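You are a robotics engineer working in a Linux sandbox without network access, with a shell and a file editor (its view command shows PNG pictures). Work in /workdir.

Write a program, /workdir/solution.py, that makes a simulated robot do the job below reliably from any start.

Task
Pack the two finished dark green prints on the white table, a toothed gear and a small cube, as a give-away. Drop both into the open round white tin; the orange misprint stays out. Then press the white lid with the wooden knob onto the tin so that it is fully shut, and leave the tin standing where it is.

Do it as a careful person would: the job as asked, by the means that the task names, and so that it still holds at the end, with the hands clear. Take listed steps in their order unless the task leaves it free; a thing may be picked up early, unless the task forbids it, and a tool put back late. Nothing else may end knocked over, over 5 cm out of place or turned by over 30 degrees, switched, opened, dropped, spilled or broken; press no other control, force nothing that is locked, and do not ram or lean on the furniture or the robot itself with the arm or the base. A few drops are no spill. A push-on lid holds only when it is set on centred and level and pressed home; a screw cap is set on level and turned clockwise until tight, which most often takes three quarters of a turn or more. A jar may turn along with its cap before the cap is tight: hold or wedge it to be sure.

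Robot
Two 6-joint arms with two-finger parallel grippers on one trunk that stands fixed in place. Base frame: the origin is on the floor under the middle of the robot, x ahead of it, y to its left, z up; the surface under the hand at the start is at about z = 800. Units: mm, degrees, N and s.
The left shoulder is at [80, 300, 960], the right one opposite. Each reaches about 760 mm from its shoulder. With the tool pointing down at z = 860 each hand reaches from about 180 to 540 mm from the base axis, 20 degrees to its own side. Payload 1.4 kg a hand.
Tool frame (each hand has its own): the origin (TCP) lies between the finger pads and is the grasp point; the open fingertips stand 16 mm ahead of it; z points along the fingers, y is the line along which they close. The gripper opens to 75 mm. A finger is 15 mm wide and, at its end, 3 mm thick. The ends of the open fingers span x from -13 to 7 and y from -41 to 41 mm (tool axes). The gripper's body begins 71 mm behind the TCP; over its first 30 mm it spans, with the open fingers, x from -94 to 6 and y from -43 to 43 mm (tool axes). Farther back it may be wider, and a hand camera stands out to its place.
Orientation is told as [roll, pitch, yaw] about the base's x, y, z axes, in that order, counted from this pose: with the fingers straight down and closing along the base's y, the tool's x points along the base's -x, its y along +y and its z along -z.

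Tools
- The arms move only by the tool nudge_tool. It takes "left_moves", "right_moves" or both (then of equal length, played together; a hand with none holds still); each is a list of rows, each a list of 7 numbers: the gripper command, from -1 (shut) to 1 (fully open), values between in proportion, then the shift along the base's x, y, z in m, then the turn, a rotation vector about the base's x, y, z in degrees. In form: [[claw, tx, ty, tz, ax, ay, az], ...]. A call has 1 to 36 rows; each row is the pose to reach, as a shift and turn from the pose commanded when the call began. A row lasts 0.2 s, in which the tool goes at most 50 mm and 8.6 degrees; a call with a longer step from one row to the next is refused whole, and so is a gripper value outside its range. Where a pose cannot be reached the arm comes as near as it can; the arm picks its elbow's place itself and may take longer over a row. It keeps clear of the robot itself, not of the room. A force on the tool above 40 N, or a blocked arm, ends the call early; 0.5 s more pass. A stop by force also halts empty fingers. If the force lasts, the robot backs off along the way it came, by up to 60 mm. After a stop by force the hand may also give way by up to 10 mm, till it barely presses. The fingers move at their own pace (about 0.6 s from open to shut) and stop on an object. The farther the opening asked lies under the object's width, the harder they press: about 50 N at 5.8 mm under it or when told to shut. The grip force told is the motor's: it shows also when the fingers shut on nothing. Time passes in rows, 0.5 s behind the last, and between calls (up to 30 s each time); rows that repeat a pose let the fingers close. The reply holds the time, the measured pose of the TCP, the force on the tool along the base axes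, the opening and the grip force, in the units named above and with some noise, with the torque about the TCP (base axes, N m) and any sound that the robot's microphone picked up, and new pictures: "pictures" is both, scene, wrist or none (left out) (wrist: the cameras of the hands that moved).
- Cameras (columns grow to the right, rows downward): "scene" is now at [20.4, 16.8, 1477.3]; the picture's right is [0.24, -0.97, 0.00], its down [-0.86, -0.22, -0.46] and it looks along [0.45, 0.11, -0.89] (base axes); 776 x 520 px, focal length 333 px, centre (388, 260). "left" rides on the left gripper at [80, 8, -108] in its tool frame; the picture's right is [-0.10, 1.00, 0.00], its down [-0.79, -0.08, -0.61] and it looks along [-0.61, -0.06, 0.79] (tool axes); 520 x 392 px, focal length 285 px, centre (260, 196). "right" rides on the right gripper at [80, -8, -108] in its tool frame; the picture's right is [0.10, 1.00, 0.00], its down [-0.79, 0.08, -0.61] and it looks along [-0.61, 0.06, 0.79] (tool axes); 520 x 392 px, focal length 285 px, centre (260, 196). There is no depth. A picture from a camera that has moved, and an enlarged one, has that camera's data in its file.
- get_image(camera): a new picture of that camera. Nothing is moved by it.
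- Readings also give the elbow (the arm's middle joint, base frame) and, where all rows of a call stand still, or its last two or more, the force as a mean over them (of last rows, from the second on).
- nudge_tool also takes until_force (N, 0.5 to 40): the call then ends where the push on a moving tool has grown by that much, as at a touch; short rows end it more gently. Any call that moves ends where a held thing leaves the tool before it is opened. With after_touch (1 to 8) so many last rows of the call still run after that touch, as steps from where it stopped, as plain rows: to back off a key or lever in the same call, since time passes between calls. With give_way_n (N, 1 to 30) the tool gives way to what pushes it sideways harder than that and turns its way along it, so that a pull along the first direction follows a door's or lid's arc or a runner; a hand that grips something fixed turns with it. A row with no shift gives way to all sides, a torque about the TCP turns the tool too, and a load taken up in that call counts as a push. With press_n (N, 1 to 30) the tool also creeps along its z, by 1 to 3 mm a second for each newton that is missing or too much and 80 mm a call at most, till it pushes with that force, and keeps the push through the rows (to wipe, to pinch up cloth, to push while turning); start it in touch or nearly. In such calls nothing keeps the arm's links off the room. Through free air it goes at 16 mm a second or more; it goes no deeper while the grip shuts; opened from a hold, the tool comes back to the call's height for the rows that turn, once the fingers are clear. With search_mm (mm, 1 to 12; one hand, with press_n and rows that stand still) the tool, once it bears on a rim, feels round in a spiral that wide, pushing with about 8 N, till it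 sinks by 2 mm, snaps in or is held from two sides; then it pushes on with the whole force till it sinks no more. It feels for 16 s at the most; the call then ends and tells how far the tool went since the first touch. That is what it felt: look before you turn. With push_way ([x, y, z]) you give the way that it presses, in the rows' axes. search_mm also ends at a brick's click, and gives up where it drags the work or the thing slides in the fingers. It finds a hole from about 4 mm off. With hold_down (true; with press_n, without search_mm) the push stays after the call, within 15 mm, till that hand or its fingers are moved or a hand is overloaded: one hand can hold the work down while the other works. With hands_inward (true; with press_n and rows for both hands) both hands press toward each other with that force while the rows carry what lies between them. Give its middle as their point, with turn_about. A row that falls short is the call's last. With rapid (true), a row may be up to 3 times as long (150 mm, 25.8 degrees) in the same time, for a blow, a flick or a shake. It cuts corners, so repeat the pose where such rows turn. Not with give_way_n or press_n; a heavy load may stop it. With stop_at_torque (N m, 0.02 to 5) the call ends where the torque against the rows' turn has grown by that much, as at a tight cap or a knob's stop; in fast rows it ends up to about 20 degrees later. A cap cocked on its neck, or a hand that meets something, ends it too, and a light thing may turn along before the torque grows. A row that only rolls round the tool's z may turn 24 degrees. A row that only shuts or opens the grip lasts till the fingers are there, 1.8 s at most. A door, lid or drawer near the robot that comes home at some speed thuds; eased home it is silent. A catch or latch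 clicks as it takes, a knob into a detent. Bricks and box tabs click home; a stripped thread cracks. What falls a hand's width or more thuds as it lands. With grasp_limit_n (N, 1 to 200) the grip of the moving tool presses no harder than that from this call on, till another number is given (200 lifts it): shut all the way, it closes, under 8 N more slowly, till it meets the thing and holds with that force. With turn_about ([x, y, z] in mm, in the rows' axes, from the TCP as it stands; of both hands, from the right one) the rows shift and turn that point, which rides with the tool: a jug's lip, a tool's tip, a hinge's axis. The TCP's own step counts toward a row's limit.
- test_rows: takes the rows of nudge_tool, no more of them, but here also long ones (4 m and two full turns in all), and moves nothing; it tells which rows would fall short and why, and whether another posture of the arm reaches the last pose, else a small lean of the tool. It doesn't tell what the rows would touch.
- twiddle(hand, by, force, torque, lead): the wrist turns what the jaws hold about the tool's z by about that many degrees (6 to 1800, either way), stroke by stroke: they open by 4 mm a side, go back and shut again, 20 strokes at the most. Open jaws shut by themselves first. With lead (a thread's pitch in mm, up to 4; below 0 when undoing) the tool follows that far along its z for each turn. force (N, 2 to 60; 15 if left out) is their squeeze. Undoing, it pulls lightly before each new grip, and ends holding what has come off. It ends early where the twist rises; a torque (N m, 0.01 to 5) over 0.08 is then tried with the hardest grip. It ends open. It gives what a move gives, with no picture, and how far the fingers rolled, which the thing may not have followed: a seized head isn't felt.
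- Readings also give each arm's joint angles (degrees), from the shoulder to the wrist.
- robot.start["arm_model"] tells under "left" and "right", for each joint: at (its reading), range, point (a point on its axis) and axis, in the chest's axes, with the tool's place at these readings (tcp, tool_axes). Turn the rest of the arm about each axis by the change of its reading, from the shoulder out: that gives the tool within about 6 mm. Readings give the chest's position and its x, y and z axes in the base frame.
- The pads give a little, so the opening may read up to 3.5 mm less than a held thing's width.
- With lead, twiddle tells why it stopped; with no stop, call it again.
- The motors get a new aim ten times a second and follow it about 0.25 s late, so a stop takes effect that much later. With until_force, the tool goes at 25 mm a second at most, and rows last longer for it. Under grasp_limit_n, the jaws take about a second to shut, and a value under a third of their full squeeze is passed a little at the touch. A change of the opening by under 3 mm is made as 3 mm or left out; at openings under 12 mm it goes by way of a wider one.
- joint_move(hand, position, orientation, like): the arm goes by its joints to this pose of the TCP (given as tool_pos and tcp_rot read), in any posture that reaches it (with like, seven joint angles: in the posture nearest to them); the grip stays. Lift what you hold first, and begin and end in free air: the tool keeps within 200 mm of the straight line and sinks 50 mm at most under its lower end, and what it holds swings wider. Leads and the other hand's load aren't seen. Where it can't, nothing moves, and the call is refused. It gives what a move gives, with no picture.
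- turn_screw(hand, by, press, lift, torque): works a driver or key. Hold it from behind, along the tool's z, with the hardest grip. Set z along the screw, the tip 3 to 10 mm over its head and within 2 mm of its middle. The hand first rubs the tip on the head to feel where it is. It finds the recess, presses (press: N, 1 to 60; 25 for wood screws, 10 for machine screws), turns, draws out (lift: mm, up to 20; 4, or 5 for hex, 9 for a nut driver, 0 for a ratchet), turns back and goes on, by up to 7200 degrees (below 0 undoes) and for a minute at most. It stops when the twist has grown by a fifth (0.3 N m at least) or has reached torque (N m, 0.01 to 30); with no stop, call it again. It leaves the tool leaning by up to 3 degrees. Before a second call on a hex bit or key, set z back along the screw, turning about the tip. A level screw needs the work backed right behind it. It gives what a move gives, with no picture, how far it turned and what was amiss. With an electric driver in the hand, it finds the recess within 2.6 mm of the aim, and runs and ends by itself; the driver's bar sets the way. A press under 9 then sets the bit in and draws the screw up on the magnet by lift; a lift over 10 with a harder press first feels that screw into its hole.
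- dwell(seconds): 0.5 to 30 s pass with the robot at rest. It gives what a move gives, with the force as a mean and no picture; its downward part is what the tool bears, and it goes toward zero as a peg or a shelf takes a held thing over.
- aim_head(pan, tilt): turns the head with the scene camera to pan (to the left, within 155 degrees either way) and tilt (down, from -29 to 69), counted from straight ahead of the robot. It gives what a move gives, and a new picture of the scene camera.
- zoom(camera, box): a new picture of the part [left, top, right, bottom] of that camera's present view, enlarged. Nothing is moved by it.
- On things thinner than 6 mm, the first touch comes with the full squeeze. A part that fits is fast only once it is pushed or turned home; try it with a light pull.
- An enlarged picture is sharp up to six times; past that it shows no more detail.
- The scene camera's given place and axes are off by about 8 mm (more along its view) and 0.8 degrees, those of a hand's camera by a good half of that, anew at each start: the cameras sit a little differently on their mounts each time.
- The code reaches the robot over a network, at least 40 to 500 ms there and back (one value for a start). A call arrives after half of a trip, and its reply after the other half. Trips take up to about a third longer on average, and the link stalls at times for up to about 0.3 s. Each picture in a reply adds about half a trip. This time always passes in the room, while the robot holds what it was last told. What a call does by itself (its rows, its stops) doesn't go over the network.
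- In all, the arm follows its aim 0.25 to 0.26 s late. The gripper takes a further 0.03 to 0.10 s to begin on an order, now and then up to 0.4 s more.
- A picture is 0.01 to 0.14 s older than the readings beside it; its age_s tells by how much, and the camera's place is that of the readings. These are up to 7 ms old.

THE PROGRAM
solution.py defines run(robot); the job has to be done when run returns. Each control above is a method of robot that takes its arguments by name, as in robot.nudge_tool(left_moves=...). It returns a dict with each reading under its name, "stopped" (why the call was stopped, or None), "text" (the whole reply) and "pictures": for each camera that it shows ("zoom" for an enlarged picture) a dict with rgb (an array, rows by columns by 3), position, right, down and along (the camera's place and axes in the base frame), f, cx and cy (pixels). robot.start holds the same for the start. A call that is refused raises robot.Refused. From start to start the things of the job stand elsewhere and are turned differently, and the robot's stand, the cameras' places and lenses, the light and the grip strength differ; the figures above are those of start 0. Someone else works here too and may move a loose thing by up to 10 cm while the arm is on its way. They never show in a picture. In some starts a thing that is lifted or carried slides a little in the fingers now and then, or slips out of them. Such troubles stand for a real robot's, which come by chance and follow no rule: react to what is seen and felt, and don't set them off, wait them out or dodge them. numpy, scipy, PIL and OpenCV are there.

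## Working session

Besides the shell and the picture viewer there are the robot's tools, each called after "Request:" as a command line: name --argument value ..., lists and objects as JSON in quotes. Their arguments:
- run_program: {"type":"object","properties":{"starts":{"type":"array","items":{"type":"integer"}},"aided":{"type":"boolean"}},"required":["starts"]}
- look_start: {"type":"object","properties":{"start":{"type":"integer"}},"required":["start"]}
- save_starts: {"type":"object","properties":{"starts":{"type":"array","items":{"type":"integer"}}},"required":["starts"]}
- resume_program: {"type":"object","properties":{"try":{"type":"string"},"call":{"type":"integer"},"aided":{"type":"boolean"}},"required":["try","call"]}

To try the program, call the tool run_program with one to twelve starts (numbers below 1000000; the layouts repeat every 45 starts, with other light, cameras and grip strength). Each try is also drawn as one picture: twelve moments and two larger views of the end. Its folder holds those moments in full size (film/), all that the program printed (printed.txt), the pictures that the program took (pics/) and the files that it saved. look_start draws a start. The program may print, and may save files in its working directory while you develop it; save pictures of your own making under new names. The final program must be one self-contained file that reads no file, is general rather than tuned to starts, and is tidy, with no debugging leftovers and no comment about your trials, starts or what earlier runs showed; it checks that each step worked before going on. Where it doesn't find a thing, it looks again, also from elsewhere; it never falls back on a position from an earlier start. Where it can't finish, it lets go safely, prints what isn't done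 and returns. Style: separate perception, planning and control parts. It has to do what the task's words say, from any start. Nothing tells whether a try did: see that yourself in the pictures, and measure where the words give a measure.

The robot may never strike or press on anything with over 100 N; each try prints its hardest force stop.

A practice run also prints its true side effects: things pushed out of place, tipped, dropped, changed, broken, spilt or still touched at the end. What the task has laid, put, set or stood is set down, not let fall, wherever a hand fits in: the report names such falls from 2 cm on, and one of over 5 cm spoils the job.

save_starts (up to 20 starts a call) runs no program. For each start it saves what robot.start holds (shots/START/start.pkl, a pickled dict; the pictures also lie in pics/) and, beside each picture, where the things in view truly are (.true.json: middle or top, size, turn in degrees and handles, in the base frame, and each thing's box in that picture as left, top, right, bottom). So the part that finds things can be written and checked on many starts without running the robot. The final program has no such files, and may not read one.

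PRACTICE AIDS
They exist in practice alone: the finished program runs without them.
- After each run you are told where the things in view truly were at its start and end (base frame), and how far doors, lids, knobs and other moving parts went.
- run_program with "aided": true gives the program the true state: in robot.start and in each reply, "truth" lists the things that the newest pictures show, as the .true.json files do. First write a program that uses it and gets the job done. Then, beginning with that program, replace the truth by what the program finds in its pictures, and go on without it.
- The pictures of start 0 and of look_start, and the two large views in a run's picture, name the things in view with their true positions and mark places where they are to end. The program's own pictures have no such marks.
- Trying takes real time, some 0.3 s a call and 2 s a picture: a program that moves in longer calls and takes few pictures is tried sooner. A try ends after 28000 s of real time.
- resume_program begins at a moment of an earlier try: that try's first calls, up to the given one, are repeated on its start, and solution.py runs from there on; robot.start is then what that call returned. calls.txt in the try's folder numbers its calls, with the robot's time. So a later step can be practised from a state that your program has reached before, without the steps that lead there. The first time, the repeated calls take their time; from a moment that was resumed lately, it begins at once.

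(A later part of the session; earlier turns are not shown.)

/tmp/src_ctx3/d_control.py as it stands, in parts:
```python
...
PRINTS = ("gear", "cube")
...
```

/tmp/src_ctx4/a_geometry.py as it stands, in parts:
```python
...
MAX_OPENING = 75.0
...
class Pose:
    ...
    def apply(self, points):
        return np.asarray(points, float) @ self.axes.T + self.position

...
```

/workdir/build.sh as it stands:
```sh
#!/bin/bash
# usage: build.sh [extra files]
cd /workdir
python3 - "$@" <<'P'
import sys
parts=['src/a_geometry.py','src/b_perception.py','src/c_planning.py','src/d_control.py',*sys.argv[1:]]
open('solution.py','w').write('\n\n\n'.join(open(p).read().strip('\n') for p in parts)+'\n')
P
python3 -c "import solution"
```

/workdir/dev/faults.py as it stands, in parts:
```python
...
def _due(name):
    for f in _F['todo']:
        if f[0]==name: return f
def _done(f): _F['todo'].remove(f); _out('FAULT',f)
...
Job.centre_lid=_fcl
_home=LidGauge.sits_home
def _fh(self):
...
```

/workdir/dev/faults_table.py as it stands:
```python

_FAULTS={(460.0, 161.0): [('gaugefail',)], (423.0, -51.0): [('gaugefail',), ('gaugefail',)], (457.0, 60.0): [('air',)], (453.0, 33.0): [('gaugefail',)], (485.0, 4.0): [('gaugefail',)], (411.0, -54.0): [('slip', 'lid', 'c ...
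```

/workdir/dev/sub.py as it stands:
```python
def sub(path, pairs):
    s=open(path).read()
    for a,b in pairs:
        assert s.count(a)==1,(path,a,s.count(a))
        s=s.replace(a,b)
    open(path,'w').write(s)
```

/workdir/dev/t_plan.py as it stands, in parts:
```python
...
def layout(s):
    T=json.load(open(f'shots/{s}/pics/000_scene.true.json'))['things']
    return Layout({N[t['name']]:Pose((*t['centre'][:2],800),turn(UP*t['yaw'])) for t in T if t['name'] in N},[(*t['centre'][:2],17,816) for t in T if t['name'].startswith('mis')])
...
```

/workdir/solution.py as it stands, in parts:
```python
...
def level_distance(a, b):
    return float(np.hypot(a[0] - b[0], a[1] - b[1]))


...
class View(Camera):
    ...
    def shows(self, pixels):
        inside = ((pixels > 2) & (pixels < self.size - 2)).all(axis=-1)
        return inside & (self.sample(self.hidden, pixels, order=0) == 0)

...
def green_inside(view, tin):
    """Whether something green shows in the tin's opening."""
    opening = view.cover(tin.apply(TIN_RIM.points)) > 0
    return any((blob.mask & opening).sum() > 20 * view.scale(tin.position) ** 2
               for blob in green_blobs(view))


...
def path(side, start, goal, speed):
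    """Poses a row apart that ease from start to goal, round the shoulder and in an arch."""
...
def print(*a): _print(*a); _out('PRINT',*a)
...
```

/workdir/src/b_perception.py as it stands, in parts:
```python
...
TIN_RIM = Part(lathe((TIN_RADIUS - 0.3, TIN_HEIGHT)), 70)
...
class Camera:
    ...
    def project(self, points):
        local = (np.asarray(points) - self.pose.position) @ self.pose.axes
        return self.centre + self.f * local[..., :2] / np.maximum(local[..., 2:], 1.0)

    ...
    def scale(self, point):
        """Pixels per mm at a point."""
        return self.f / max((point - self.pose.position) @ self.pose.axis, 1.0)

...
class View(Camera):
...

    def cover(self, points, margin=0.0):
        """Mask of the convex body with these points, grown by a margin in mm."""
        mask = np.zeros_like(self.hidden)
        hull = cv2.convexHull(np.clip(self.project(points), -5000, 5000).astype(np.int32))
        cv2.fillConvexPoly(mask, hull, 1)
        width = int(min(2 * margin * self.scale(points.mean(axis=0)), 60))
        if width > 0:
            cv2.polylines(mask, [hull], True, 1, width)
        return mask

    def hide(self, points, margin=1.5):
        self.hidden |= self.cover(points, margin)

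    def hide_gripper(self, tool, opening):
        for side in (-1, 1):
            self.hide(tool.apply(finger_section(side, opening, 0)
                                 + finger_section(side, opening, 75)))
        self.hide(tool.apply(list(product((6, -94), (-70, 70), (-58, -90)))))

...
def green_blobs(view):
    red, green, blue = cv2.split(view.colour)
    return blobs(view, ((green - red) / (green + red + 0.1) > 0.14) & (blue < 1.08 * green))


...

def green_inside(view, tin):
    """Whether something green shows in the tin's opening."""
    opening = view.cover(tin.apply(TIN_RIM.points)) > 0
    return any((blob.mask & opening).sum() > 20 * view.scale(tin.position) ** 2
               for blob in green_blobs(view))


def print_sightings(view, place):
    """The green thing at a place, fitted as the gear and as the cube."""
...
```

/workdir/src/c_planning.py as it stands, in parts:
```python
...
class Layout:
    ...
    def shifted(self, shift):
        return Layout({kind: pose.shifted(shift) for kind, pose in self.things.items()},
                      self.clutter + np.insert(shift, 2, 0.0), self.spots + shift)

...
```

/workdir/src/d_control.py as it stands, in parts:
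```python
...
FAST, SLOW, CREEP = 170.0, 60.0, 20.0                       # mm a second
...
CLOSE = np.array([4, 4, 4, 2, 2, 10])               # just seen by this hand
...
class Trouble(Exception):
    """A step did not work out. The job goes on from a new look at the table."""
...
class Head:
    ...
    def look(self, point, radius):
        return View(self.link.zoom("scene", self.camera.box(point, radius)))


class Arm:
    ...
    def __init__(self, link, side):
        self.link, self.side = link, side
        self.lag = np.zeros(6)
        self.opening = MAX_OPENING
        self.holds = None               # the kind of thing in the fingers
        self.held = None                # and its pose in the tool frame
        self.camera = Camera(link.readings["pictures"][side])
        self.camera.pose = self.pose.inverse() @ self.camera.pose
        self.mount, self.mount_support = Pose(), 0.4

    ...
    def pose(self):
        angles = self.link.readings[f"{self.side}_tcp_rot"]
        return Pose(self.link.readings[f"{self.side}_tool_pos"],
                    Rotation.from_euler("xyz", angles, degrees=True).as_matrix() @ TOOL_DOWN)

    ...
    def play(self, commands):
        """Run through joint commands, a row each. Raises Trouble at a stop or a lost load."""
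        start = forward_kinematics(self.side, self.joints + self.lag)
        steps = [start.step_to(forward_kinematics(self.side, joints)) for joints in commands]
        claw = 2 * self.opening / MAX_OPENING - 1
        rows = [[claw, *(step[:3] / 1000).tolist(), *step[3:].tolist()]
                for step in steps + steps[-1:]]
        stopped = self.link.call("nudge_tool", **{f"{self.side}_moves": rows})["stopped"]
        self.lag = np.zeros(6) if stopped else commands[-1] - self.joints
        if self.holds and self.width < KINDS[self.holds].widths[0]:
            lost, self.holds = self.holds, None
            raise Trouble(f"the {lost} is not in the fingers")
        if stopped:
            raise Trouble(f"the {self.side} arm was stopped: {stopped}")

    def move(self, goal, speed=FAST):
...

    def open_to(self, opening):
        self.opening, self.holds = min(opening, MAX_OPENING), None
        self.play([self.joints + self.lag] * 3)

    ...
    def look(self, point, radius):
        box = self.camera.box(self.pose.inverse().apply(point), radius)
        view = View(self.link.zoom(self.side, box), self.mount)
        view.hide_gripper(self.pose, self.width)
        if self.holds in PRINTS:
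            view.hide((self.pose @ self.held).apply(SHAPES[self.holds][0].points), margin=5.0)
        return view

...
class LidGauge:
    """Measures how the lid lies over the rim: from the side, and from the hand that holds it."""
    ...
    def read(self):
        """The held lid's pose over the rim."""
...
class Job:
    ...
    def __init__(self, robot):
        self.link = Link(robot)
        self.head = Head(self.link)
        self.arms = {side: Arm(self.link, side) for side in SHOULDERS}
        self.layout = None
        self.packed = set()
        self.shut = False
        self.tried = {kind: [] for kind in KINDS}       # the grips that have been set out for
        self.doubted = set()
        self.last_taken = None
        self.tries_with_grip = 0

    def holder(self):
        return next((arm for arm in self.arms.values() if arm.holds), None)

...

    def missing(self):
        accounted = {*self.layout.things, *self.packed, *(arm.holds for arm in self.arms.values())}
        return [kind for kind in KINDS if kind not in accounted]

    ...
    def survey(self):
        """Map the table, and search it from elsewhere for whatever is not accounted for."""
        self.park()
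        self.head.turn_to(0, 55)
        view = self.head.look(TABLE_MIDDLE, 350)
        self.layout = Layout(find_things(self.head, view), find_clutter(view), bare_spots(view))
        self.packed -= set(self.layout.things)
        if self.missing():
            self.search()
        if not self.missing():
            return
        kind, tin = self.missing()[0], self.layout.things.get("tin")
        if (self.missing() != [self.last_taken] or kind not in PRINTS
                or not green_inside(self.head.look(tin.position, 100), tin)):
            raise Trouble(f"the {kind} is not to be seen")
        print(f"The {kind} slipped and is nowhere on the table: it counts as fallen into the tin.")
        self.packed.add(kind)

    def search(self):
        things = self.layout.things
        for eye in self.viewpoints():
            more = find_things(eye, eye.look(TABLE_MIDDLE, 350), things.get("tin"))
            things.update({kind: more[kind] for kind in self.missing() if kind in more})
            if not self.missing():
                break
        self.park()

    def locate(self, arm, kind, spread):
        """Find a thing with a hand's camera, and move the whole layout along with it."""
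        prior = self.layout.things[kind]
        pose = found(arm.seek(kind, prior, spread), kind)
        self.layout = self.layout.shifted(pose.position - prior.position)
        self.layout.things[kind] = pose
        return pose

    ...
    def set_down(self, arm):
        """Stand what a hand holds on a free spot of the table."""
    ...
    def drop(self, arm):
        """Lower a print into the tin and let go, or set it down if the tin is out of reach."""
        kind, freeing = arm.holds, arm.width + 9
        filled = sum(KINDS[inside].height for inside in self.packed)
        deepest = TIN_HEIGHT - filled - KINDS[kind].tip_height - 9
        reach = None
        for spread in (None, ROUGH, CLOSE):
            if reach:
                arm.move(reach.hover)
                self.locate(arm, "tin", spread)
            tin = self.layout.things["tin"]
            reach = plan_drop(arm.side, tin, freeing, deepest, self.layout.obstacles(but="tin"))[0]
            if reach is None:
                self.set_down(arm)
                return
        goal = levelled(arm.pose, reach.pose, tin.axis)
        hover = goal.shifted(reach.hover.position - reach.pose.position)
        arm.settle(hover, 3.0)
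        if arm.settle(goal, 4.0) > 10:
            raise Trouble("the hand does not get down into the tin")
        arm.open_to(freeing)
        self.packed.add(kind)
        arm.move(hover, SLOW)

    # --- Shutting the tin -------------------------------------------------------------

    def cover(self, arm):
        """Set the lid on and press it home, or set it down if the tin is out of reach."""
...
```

```bash
cd /workdir; python3 - <<'E'
import sys; sys.path.insert(0,'dev')
from sub import sub
sub('src/d_control.py',[
('''        self.held = None                # and its pose in the tool frame
''','''        self.held = None                # and its pose in the tool frame
        self.lost_at = {}               # by kind, where the fingers last found themselves empty
'''),
('''            lost, self.holds = self.holds, None
''','''            lost, self.holds = self.holds, None
            self.lost_at[lost] = self.pose.position
'''),
('''        if not self.missing():
            return
        kind, tin = self.missing()[0], self.layout.things.get("tin")
        if (self.missing() != [self.last_taken] or kind not in PRINTS
                or not green_inside(self.head.look(tin.position, 100), tin)):
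            raise Trouble(f"the {kind} is not to be seen")
        print(f"The {kind} slipped and is nowhere on the table: it counts as fallen into the tin.")
        self.packed.add(kind)
''','''        for kind in self.missing():
            if not self.slipped_into_tin(kind):
                raise Trouble(f"the {kind} is not to be seen")
            print(f"The {kind} slipped at the tin and is not on the table: it counts as packed.")
            self.packed.add(kind)

    def slipped_into_tin(self, kind):
        """Whether this is a print that left the fingers at the tin, in which green now shows."""
        tin = self.layout.things.get("tin")
        if tin is None or kind not in PRINTS or kind != self.last_taken:
            return False
        places = [arm.lost_at[kind] for arm in self.arms.values() if kind in arm.lost_at]
        return (any(level_distance(place, tin.position) < 120 for place in places)
                and green_inside(self.head.look(tin.position, 100), tin))
'''),
('''    def search(self):
''','''    def search(self):
        """Add to the layout what is missing, as other viewpoints show it."""
'''),
('''    def missing(self):
''','''    def missing(self):
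        """The kinds that are neither in the layout, nor packed, nor in a hand."""
'''),
('''        self.doubted = set()
        self.last_taken = None
        self.tries_with_grip = 0
''','''        self.doubted = set()                            # the kinds once not beside the tin as mapped
        self.last_taken = None
        self.tries_with_grip = 0                        # at the tin, since the last taking
'''),
])
E
awk 'length>100{print FILENAME":"FNR": "length}' src/*; ./build.sh; sed -n '/^class Job/,$p' solution.py | sed -n 1,135p
```

```text
src/d_control.py:305: 101
class Job:
    """Packs the prints and shuts the tin, with a new look at the table before every step."""

    def __init__(self, robot):
        self.link = Link(robot)
        self.head = Head(self.link)
        self.arms = {side: Arm(self.link, side) for side in SHOULDERS}
        self.layout = None
        self.packed = set()
        self.shut = False
        self.tried = {kind: [] for kind in KINDS}       # the grips that have been set out for
        self.doubted = set()                            # the kinds once not beside the tin as mapped
        self.last_taken = None
        self.tries_with_grip = 0                        # at the tin, since the last taking

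    def holder(self):
        return next((arm for arm in self.arms.values() if arm.holds), None)

    def other(self, arm):
        return next(other for other in self.arms.values() if other is not arm)

    def step(self):
        """Look at the table and do the next thing."""
        self.survey()
        arm = self.holder()
        if self.link.snapped and not arm and on_tin(self.layout.things["lid"]):
            self.shut = True
        elif arm and self.tries_with_grip >= 2:
            self.set_down(arm)
        else:
            kind = next((kind for kind in PRINTS if kind not in self.packed), "lid")
            arm = arm or self.take(kind)
            self.tries_with_grip += 1
            if arm.holds == "lid":
                self.cover(arm)
            else:
                self.drop(arm)

    def park(self):
        for arm in sorted(self.arms.values(), key=lambda arm: -arm.pose.position[2]):
            arm.park()

    # --- Looking ------------------------------------------------------------------

    def missing(self):
        """The kinds that are neither in the layout, nor packed, nor in a hand."""
        accounted = {*self.layout.things, *self.packed, *(arm.holds for arm in self.arms.values())}
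        return [kind for kind in KINDS if kind not in accounted]

    def viewpoints(self):
        """Bring one eye after another to bear on the table: the head, then each free hand."""
        for pan, tilt in ((25, 50), (-25, 60)):
            self.head.turn_to(pan, tilt)
            yield self.head
        for arm in self.arms.values():
            tin = self.layout.things.get("tin")
            post = plan_watch(arm.side, (tin.position if tin else TABLE_MIDDLE) + UP * 40, 0, (36,))
            if post and not arm.holds:
                arm.opening = MAX_OPENING
                arm.move(post)
                yield Lookout(arm, tin)
                arm.park()

    def survey(self):
        """Map the table, and search it from elsewhere for whatever is not accounted for."""
        self.park()
        self.head.turn_to(0, 55)
        view = self.head.look(TABLE_MIDDLE, 350)
        self.layout = Layout(find_things(self.head, view), find_clutter(view), bare_spots(view))
        self.packed -= set(self.layout.things)
        if self.missing():
            self.search()
        for kind in self.missing():
            if not self.slipped_into_tin(kind):
                raise Trouble(f"the {kind} is not to be seen")
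            print(f"The {kind} slipped at the tin and is not on the table: it counts as packed.")
            self.packed.add(kind)

    def slipped_into_tin(self, kind):
        """Whether this is a print that left the fingers at the tin, in which green now shows."""
        tin = self.layout.things.get("tin")
        if tin is None or kind not in PRINTS or kind != self.last_taken:
            return False
        places = [arm.lost_at[kind] for arm in self.arms.values() if kind in arm.lost_at]
        return (any(level_distance(place, tin.position) < 120 for place in places)
                and green_inside(self.head.look(tin.position, 100), tin))

    def search(self):
        """Add to the layout what is missing, as other viewpoints show it."""
        things = self.layout.things
        for eye in self.viewpoints():
            more = find_things(eye, eye.look(TABLE_MIDDLE, 350), things.get("tin"))
            things.update({kind: more[kind] for kind in self.missing() if kind in more})
            if not self.missing():
                break
        self.park()

    def locate(self, arm, kind, spread):
        """Find a thing with a hand's camera, and move the whole layout along with it."""
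        prior = self.layout.things[kind]
        pose = found(arm.seek(kind, prior, spread), kind)
        self.layout = self.layout.shifted(pose.position - prior.position)
        self.layout.things[kind] = pose
        return pose

    def confirm_tin_beside(self, arm, kind):
        """Before a hand comes down near the tin, see that the tin is where the plan has it."""
        tin = self.layout.things["tin"]
        if kind in self.doubted or not 50 < level_distance(tin.position, arm.pose.position) < 220:
            return
        seen = fit(arm.look(tin.apply(UP * 30), 90), "tin", tin, BESIDE, reach=14.0)
        if seen.visible > 0.4 and seen.support < 0.45:
            self.doubted.add(kind)
            raise Trouble(f"the tin does not stand beside the {kind} as it did")

    # --- Taking and setting down ------------------------------------------------------

    def take(self, kind):
        """Pick a thing up, looking again on the way down; returns the arm that holds it."""
        failed = list(self.tried[kind])
        grip = plan_taking(kind, self.layout, failed)
        if grip is None:
            raise Trouble(f"no grip on the {kind} is within reach")
        self.tried[kind].append(grip)
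        arm = self.arms[grip.side]
        arm.opening = KINDS[kind].opening if arm.calibrated else MAX_OPENING
        arm.move(grip.hover)
        arm.calibrate()
        arm.opening = KINDS[kind].opening
        for spread in (ROUGH, CLOSE, CLOSE, CLOSE):
            thing = self.locate(arm, kind, spread)
            if spread is ROUGH:
                self.confirm_tin_beside(arm, kind)
            last, grip = grip, plan_grip_for_tin(kind, self.layout, failed, like=grip)
            if grip is None:
```

```bash
cd /workdir; python3 - <<'E'
import sys; sys.path.insert(0,'dev')
from sub import sub
sub('src/d_control.py',[
('''        self.lost_at = {}               # by kind, where the fingers last found themselves empty
''','''        self.left_at = {}               # by kind, where a thing last left the fingers
'''),
('''            lost, self.holds = self.holds, None
            self.lost_at[lost] = self.pose.position
            raise Trouble(f"the {lost} is not in the fingers")
''','''            lost = self.holds
            self.note_empty()
            raise Trouble(f"the {lost} is not in the fingers")
'''),
('''    def open_to(self, opening):
        self.opening, self.holds = min(opening, MAX_OPENING), None
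''','''    def note_empty(self):
        if self.holds:
            self.left_at[self.holds] = self.pose.position
        self.holds = None

    def open_to(self, opening):
        self.note_empty()
        self.opening = min(opening, MAX_OPENING)
'''),
('''            if not self.slipped_into_tin(kind):
''','''            if not self.left_at_tin(kind):
'''),
('''            print(f"The {kind} slipped at the tin and is not on the table: it counts as packed.")
''','''            print(f"The {kind} was lost at the tin and is not on the table: it counts as packed.")
'''),
('''    def slipped_into_tin(self, kind):
        """Whether this is a print that left the fingers at the tin, in which green now shows."""
''','''    def left_at_tin(self, kind):
        """Whether this is the print that was just carried, and it left the fingers at the tin."""
'''),
('''        places = [arm.lost_at[kind] for arm in self.arms.values() if kind in arm.lost_at]
        return (any(level_distance(place, tin.position) < 120 for place in places)
                and green_inside(self.head.look(tin.position, 100), tin))
''','''        return any(level_distance(arm.left_at[kind], tin.position) < 110
                   for arm in self.arms.values() if kind in arm.left_at)
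'''),
('''        self.packed.add(kind)
        arm.move(hover, SLOW)
''','''        arm.move(hover, SLOW)
        if level_distance(self.locate(arm, "tin", CLOSE).position, tin.position) > 20:
            raise Trouble(f"the tin is not where the {kind} was let go")
        self.packed.add(kind)
'''),
('''        self.doubted = set()                            # the kinds once not beside the tin as mapped
''','''        self.doubted = set()                            # kinds once not beside the tin as mapped
'''),
('''        arm = self.holder()
        if self.link.snapped''','''        arm = self.holder()
        kind = next((kind for kind in PRINTS if kind not in self.packed), "lid")
        if self.link.snapped'''),
('''        elif arm and self.tries_with_grip >= 2:
            self.set_down(arm)
        else:
            kind = next((kind for kind in PRINTS if kind not in self.packed), "lid")
''','''        elif arm and (self.tries_with_grip >= 2 or (arm.holds == "lid" and kind != "lid")):
            self.set_down(arm)
        else:
'''),
])
sub('src/b_perception.py',[
('''def green_inside(view, tin):
    """Whether something green shows in the tin's opening."""
    opening = view.cover(tin.apply(TIN_RIM.points)) > 0
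    return any((blob.mask & opening).sum() > 20 * view.scale(tin.position) ** 2
               for blob in green_blobs(view))


''',''),
('''    def cover(self, points, margin=0.0):
        """Mask of the convex body with these points, grown by a margin in mm."""
        mask = np.zeros_like(self.hidden)
        hull = cv2.convexHull(np.clip(self.project(points), -5000, 5000).astype(np.int32))
        cv2.fillConvexPoly(mask, hull, 1)
        width = int(min(2 * margin * self.scale(points.mean(axis=0)), 60))
        if width > 0:
            cv2.polylines(mask, [hull], True, 1, width)
        return mask

    def hide(self, points, margin=1.5):
        self.hidden |= self.cover(points, margin)
''','''    def hide(self, points, margin=1.5):
        """Hide the convex body with these points, grown by a margin in mm."""
        hull = cv2.convexHull(np.clip(self.project(points), -5000, 5000).astype(np.int32))
        cv2.fillConvexPoly(self.hidden, hull, 1)
        width = int(min(2 * margin * self.scale(points.mean(axis=0)), 60))
        if width > 0:
            cv2.polylines(self.hidden, [hull], True, 1, width)
'''),
])
s=open('dev/faults.py').read()
if 'besidetin' not in s:
    s=s.replace("_home=LidGauge.sits_home","""_lv=levelled
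def levelled(tool,goal,upright):
    g=_lv(tool,goal,upright); f=_due('besidetin'); job=_ST['job']
    if f and f[1]==job.holder().holds:
        _done(f); d=np.array([*f[2],0.]); t=job.layout.things['tin']; t.position=t.position+d; return g.shifted(d)
    return g
_home=LidGauge.sits_home""")
    open('dev/faults.py','w').write(s)
E
grep -n "\.cover(" src/*; awk 'length>100{print FILENAME":"FNR": "length}' src/*
python3 dev/mkfaults.py "{1:[('besidetin','gear',(95,-10))], 5:[('besidetin','cube',(90,30))], 7:[('besidetin','gear',(0,95))], 8:[('slip','gear','drop',1.0)], 12:[('slip','cube','drop',1.0)], 16:[('slip','gear','drop',0.9)], 18:[('besidetin','gear',(40,10))], 19:[('besidetin','cube',(0,-45))]}"; ./build.sh dev/hook.py dev/faults_table.py dev/faults.py
```

```text
src/d_control.py:334:                self.cover(arm)
```

Request:
run_program --starts '[1,5,7,8,12,16,18,19]' --aided true

```text
start 1: the program ran to its end; ended at 236 s after 136 calls; force stops 0; side effects: none; picture: runs/023_start1/film.png
truly, at the start (base frame, mm): printed gear middle [441.0, 254.0, 805.0], turned 98.0 degrees; gift tin middle [462.0, 47.0, 830.0], turned 177.0 degrees; test block middle [604.0, 112.0, 810.0], turned 91.0 degrees; misprinted test block middle [499.0, 222.0, 807.0], turned 90.0 degrees; lid middle [440.0, -160.0, 822.0], turned 90.0 degrees
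truly, at the end (base frame, mm): printed gear middle [465.0, 51.0, 809.0], turned 29.0 degrees; gift tin middle [462.0, 47.0, 830.0], turned 177.0 degrees; misprinted test block middle [499.0, 222.0, 807.0], turned 90.0 degrees; lid middle [462.0, 47.0, 868.0], turned 107.0 degrees
Trying again: the tin is not where the gear was let go.
Both prints are packed and the tin is shut.

start 5: the program ran to its end; ended at 284 s after 134 calls; force stops 0; side effects: none; picture: runs/023_start5/film.png
truly, at the start (base frame, mm): printed gear middle [314.0, 71.0, 805.0], turned 107.0 degrees; gift tin middle [431.0, 7.0, 830.0], turned 158.0 degrees; test block middle [514.0, 20.0, 810.0], turned 177.0 degrees; misprinted test block middle [499.0, 212.0, 807.0], turned 90.0 degrees; lid middle [440.0, -160.0, 822.0], turned 90.0 degrees
truly, at the end (base frame, mm): gift tin middle [431.0, 7.0, 830.0], turned 158.0 degrees; misprinted test block middle [499.0, 212.0, 807.0], turned 90.0 degrees; lid middle [431.0, 7.0, 868.0], turned 110.0 degrees
Trying again: the tin is not where the cube was let go.
Both prints are packed and the tin is shut.

start 7: the program ran to its end; ended at 210 s after 124 calls; force stops 0; side effects: none; picture: runs/023_start7/film.png
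truly, at the start (base frame, mm): printed gear middle [370.0, 341.0, 805.0], turned -124.0 degrees; gift tin middle [447.0, 59.0, 830.0], turned 155.0 degrees; test block middle [590.0, 202.0, 810.0], turned -121.0 degrees; lid middle [490.0, -160.0, 822.0], turned 90.0 degrees
truly, at the end (base frame, mm): printed gear middle [452.0, 57.0, 809.0], turned -127.0 degrees; gift tin middle [448.0, 59.0, 830.0], turned 155.0 degrees; test block middle [453.0, 57.0, 825.0], turned -122.0 degrees; misprinted test block middle [549.0, 401.0, 807.0], turned 90.0 degrees; lid middle [448.0, 59.0, 868.0], turned 114.0 degrees
Trying again: the tin is not where the gear was let go.
Both prints are packed and the tin is shut.

start 8: the program ran to its end; ended at 339 s after 167 calls; force stops 0; side effects: none; picture: runs/023_start8/film.png
truly, at the start (base frame, mm): printed gear middle [586.0, 73.0, 805.0], turned 153.0 degrees; gift tin middle [542.0, -20.0, 830.0], turned -73.0 degrees; test block middle [634.0, 224.0, 810.0], turned -59.0 degrees; misprinted test block middle [529.0, 262.0, 807.0], turned 90.0 degrees; lid middle [440.0, -160.0, 822.0], turned 90.0 degrees
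truly, at the end (base frame, mm): gift tin middle [545.0, -22.0, 830.0], turned -73.0 degrees; test block middle [564.0, -32.0, 815.0], turned -119.0 degrees; misprinted test block middle [529.0, 262.0, 807.0], turned 90.0 degrees
Trying again: the gear is not in the fingers.
The gear was lost at the tin and is not on the table: it counts as packed.
Trying again: the hand does not get down into the tin.
Trying again: the hand does not get down into the tin.
Trying again: the tin does not stand beside the cube as it did.
Both prints are packed and the tin is shut.

start 12: the program ran to its end; ended at 227 s after 121 calls; force stops 0; side effects: none; picture: runs/023_start12/film.png
truly, at the start (base frame, mm): printed gear middle [493.0, 228.0, 805.0], turned 121.0 degrees; gift tin middle [438.0, 44.0, 830.0], turned 92.0 degrees; test block middle [595.0, 85.0, 810.0], turned -146.0 degrees; lid middle [540.0, -160.0, 822.0], turned 90.0 degrees; misprinted test block middle [599.0, 340.0, 807.0], turned 90.0 degrees
truly, at the end (base frame, mm): printed gear middle [454.0, 38.0, 809.0], turned 100.0 degrees; gift tin middle [438.0, 43.0, 830.0], turned 92.0 degrees; misprinted test block middle [599.0, 340.0, 807.0], turned 90.0 degrees; lid middle [438.0, 43.0, 868.0], turned 117.0 degrees
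Trying again: the cube is not in the fingers.
The cube was lost at the tin and is not on the table: it counts as packed.
Both prints are packed and the tin is shut.

start 16: the program ran to its end; ended at 230 s after 114 calls; force stops 0; side effects: none; picture: runs/023_start16/film.png
truly, at the start (base frame, mm): printed gear middle [415.0, 241.0, 805.0], turned -148.0 degrees; gift tin middle [543.0, -39.0, 830.0], turned 8.0 degrees; test block middle [635.0, 32.0, 810.0], turned -128.0 degrees; misprinted test block middle [514.0, 262.0, 807.0], turned 90.0 degrees; lid middle [490.0, -160.0, 822.0], turned 90.0 degrees
truly, at the end (base frame, mm): printed gear middle [554.0, -27.0, 809.0], turned -170.0 degrees; gift tin middle [543.0, -39.0, 830.0], turned 8.0 degrees; test block middle [562.0, -53.0, 819.0], turned -158.0 degrees; misprinted test block middle [514.0, 262.0, 807.0], turned 90.0 degrees
Trying again: the gear is not in the fingers.
The gear was lost at the tin and is not on the table: it counts as packed.
Both prints are packed and the tin is shut.

start 18: the program ran to its end; ended at 190 s after 112 calls; force stops 0; side effects: gift tin was pushed out of place; picture: runs/023_start18/film.png
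truly, at the start (base frame, mm): printed gear middle [393.0, 243.0, 805.0], turned 142.0 degrees; gift tin middle [388.0, -19.0, 830.0], turned 97.0 degrees; test block middle [303.0, 92.0, 810.0], turned -129.0 degrees; misprinted test block middle [321.0, 262.0, 807.0], turned 90.0 degrees; lid middle [440.0, -160.0, 822.0], turned 90.0 degrees
truly, at the end (base frame, mm): printed gear middle [309.0, -41.0, 809.0], turned 87.0 degrees; gift tin middle [308.0, -34.0, 830.0], turned 132.0 degrees; misprinted test block middle [321.0, 262.0, 807.0], turned 90.0 degrees; lid middle [308.0, -34.0, 868.0], turned 119.0 degrees
Trying again: the hand does not get down into the tin.
Both prints are packed and the tin is shut.

start 19: the program ran to its end; ended at 261 s after 141 calls; force stops 0; side effects: gift tin was pushed out of place; picture: runs/023_start19/film.png
truly, at the start (base frame, mm): printed gear middle [571.0, 208.0, 805.0], turned 16.0 degrees; gift tin middle [404.0, -8.0, 830.0], turned -99.0 degrees; test block middle [571.0, 74.0, 810.0], turned -167.0 degrees; misprinted test block middle [499.0, 324.0, 807.0], turned 90.0 degrees; lid middle [440.0, -160.0, 822.0], turned 90.0 degrees
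truly, at the end (base frame, mm): printed gear middle [411.0, 61.0, 809.0], turned 17.0 degrees; gift tin middle [398.0, 73.0, 830.0], turned -83.0 degrees; test block middle [382.0, 56.0, 819.0], turned -13.0 degrees; misprinted test block middle [499.0, 324.0, 807.0], turned 90.0 degrees; lid middle [398.0, 73.0, 868.0], turned 120.0 degrees
Trying again: the tin is not where it was.
Both prints are packed and the tin is shut.
```

```bash
cd /workdir; grep "settle\|MOVED\|PRINT\|FAULT\|sight tin\|drop" runs/023_start8/out.txt | sed -n 3,42p | cut -c1-175; echo; grep -A12 "^FAULT " runs/023_start18/out.txt runs/023_start19/out.txt -h | cut -c1-175
```

```text
  #18 settle left d 17 at [581.   79.1 819.1] miss [ 0.8  0.1 -0.8 -0.  -0.2  0.1] F [-1.6, 0.8, 1.5] w 52.0
FAULT ('slip', 'gear', 'drop', 1.0)
  #21 drop left d 103 at [541.3 -12.2 900.9] miss [-1.9 -0.1  3.2  0.2 -0.3 -0.1] F [2.8, -0.6, 1.6] w 0.0
PRINT Trying again: the gear is not in the fingers.
#37 sight tin sup 0.86 vis 1.00 pos [540.4 -26.2 794. ] step [22.4 -2.1 -6.   0.2  0.7  0.2] tilt [0.2 0.7] err [-1.6 -6.2 -6. ]
#42 sight tin sup 0.85 vis 1.00 pos [559.7 -19.  789.3] step [ 41.8   5.1 -10.7  -3.   -3.9   0.1] tilt [-3.  -3.9] err [ 17.7   1.  -10.7]
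PRINT The gear was lost at the tin and is not on the table: it counts as packed.
  #50 settle left d 62 at [623.4 220.7 841.3] miss [ 0.3 -0.  -1.6 -0.5  0.1  0.2] F [-1.1, -0.4, 1.4] w 45.5
  #52 settle left d 25 at [630.1 224.1 818.1] miss [-0.5  0.5 -0.4 -0.2  0.1  0. ] F [-5.7, 1.3, 1.0] w 45.5
  #55 drop left d 236 at [542.   -4.2 905.7] miss [ 1.7 -2.1 -1.6 -0.4  0.3  0. ] F [-4.2, 3.5, -0.8] w 21.2
#56 sight tin sup 0.85 vis 0.68 pos [541.5 -17.2 797.4] step [-6.6 -8.   0.5  1.2  1.3  1.9] tilt [1.2 1.3] err [-0.5  2.8 -2.6]
  #57 drop left d 12 at [537.5 -16.7 899.9] miss [ 1.7  0.7  4.  -0.1 -0.4  0.2] F [6.0, -3.3, -0.4] w 21.2
#58 sight tin sup 0.84 vis 0.66 pos [542.4 -16.7 798.4] step [ 0.9  0.5  1.1 -0.  -0.4  1.1] tilt [1.1 0.9] err [ 0.4  3.3 -1.6]
  #59 settle left d 6 at [541.4 -17.6 908.6] miss [-0.7  0.9 -4.1  0.5  0.6 -0.1] F [-6.0, 3.9, -1.7] w 21.2
  #60 settle left d 4 at [542.  -17.1 906.9] miss [-1.3  0.4 -2.4  0.1  0.1 -0.1] F [3.8, -3.5, 1.8] w 21.2
  MOVED printed gear [558.0, -33.0, 820.0] [564.0, -37.0, 820.0] tilt 88
  #61 settle left d 68 at [554.2 -25.8 853.6] miss [ -4.6   3.4 -13.9   1.2   1.8  -0. ] F [-2.6, 2.2, 4.0] w 21.1
  #62 settle left d 15 at [558.  -27.9 852.9] miss [ -8.4   5.5 -13.2   1.2   2.1   0.2] F [-6.0, 3.4, 3.5] w 21.1
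  #63 settle left d 17 at [559.2 -28.6 852.2] miss [ -9.6   6.2 -12.5   1.5   2.3  -0. ] F [3.1, -2.3, 7.4] w 21.1
PRINT Trying again: the hand does not get down into the tin.
  MOVED printed gear [568.0, -40.0, 819.0] [556.0, -32.0, 820.0] tilt 90
  #69 drop left d 485 at [511.9 -20.2 903.1] miss [ 2.9 -1.5  1.3 -0.2 -0.3 -0.3] F [-4.4, 4.2, -1.1] w 21.1
#70 sight tin sup 0.84 vis 0.82 pos [545.7 -18.9 797.1] step [27.3  5.3 -2.9  0.8  0.8 -7.8] tilt [0.8 0.8] err [ 1.7  2.1 -2.9]
  #71 drop left d 31 at [540.5 -17.  899.4] miss [ 2.1 -0.2  4.4 -0.7 -0.5  0.1] F [5.0, -3.5, 0.4] w 21.1
#72 sight tin sup 0.85 vis 0.67 pos [546.  -14.9 798.4] step [0.3 4.  1.2 0.4 0.1 1.1] tilt [1.2 0.9] err [ 2.   6.1 -1.6]
  #73 settle left d 6 at [543.  -15.4 903.5] miss [ 1.4  0.3  0.7 -0.3 -0.2  0.3] F [-1.4, 1.2, -1.5] w 21.1
  MOVED printed gear [556.0, -32.0, 820.0] [567.0, -39.0, 820.0] tilt 90
  #74 settle left d 66 at [565.4 -25.7 854.6] miss [ -8.8   2.8 -15.4   1.4   2.   -0.1] F [1.3, -0.3, 3.4] w 21.1
  #75 settle left d 18 at [565.4 -28.9 853.5] miss [ -8.8   6.  -14.3   1.8   2.6  -0.1] F [-2.1, 0.9, 6.2] w 21.1
  #76 settle left d 18 at [564.7 -28.5 852.5] miss [ -8.1   5.6 -13.3   1.6   2.5   0. ] F [-1.8, 0.6, 7.0] w 21.1
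PRINT Trying again: the hand does not get down into the tin.
  MOVED printed gear [569.0, -40.0, 819.0] [546.0, -25.0, 820.0] tilt 90
PRINT Trying again: the tin does not stand beside the cube as it did.
  #106 settle left d 61 at [372.7   1.7 844.1] miss [ 1.  -1.7 -1.2  0.1  0.2 -0.1] F [-0.1, -0.9, 1.8] w 45.8
  #108 settle left d 25 at [373.9   1.2 817.3] miss [ 1.5 -1.   2.2 -0.4 -0.   0.2] F [-2.9, 1.8, 1.6] w 45.8
  #109 settle left d 3 at [375.5  -1.1 819.3] miss [-0.1  1.3  0.2  0.2 -0.1 -0. ] F [-2.3, 2.1, 0.6] w 45.8
  #112 drop left d 160 at [532.6 -15.2 909.5] miss [ 2.3  1.4 -5.4  0.1  0.3  0.3] F [-4.4, 3.3, -0.6] w 21.1
#113 sight tin sup 0.84 vis 0.68 pos [548.  -15.7 797. ] step [ 8.9  0.9 -1.1  1.1  0.7 -3.1] tilt [1.1 0.7] err [ 3.   5.3 -3. ]
  #114 drop left d 13 at [544.3 -13.1 900.3] miss [ 0.5 -1.2  3.6 -0.4 -0.6 -0.1] F [3.0, -2.3, -0.3] w 21.1
#115 sight tin sup 0.84 vis 0.67 pos [547.4 -15.8 798.1] step [-0.6 -0.1  1.1  0.   0.  -1.5] tilt [1.2 0.6] err [ 2.4  5.2 -1.9]

FAULT ('besidetin', 'gear', (40, 10))
  #25 settle left d 42 at [421.9 -18.3 904.4] miss [ 1.2  0.6  0.   0.  -0.4  0.3] F [-2.2, -0.5, 0.3] w 30.4
  MOVED gift tin [388.0, -19.0, 830.0] [398.0, -20.0, 852.0] tilt 54
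  #26 settle left d 65 at [441.2 -25.6 862.7] miss [-16.8   6.5 -22.8   2.6   3.7  -0.6] F [3.1, -2.2, 8.6] w 30.2
  #27 settle left d 29 at [440.4 -27.2 861.5] miss [-16.    8.1 -21.6   3.2   3.8  -0.6] F [3.7, -0.1, 12.9] w 30.2
  #28 settle left d 28 at [439.7 -28.3 859.7] miss [-15.3   9.2 -19.8   2.9   3.4  -0.2] F [2.5, 1.5, 16.3] w 30.2
PRINT Trying again: the hand does not get down into the tin.
  MOVED gift tin [398.0, -20.0, 852.0] [308.0, -31.0, 830.0] tilt 0
  #29 rise left d 41 at [408.4 -10.8 881.5] miss [ 29.  -15.   18.9  -5.   -6.1   1.3] F [-0.3, -0.4, -1.7] w 30.2
  #30 park left d 445 at [313.2 422.4 944.8] miss [ 6.8 -2.4  5.2  0.3 -0.8  0.1] F [0.4, -0.1, 0.8] w 30.2
   lidlook [ 447.3 -157.8  838. ] (0.77, array([ 447.2, -157.4,  800. ]), 0)
   lidlook [304.9 265.1 838. ] (0.1, array([304.9, 265.3, 800. ]), 0)
#34 survey {'lid': (array([ 447.2, -157.4]), array([7.2, 2.6])), 'tin': (array([308.9, -24.8]), array([0.9, 6.2])), 'cube': (array([302.6, 101.2]), array([-0.4,  9.2]))} 44
--
FAULT ('besidetin', 'cube', (0, -45))
  #49 settle left d 44 at [401.3 -61.1 906.2] miss [ 0.3 -0.3 -1.8  0.2  0.1 -0.1] F [-3.7, 5.2, -1.0] w 21.1
  MOVED printed gear [411.0, -13.0, 809.0] [409.0, 0.0, 820.0] tilt 66
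  MOVED gift tin [404.0, -8.0, 830.0] [408.0, -8.0, 852.0] tilt 66
  #50 settle left d 60 at [405.9 -71.9 849.8] miss [-3.1  9.5 -3.3  1.9  1.1  0.6] F [-0.6, -0.9, 2.1] w 21.1
  MOVED printed gear [409.0, 0.0, 820.0] [411.0, 58.0, 813.0] tilt 9
  MOVED gift tin [408.0, -8.0, 852.0] [398.0, 73.0, 830.0] tilt 0
  #51 settle left d 11 at [396.6 -56.6 839.7] miss [ 6.2 -5.8  6.8 -1.9 -1.2  0.1] F [-1.6, 1.3, -0.7] w 21.1
  #52 settle left d 11 at [401.1 -59.3 842.2] miss [ 1.7 -3.1  4.3 -0.6 -0.7 -0.2] F [1.4, 0.0, -1.3] w 21.1
  MOVED test block [406.0, -56.0, 825.0] [394.0, -37.0, 811.0] tilt 90
  #54 drop left d 60 at [399.9 -59.4 901.3] miss [ 1.7 -2.   3.1 -0.7 -0.5 -0. ] F [0.5, 1.2, -2.1] w 30.2
#55 sight tin NONE 
#56 sight tin NONE 
```

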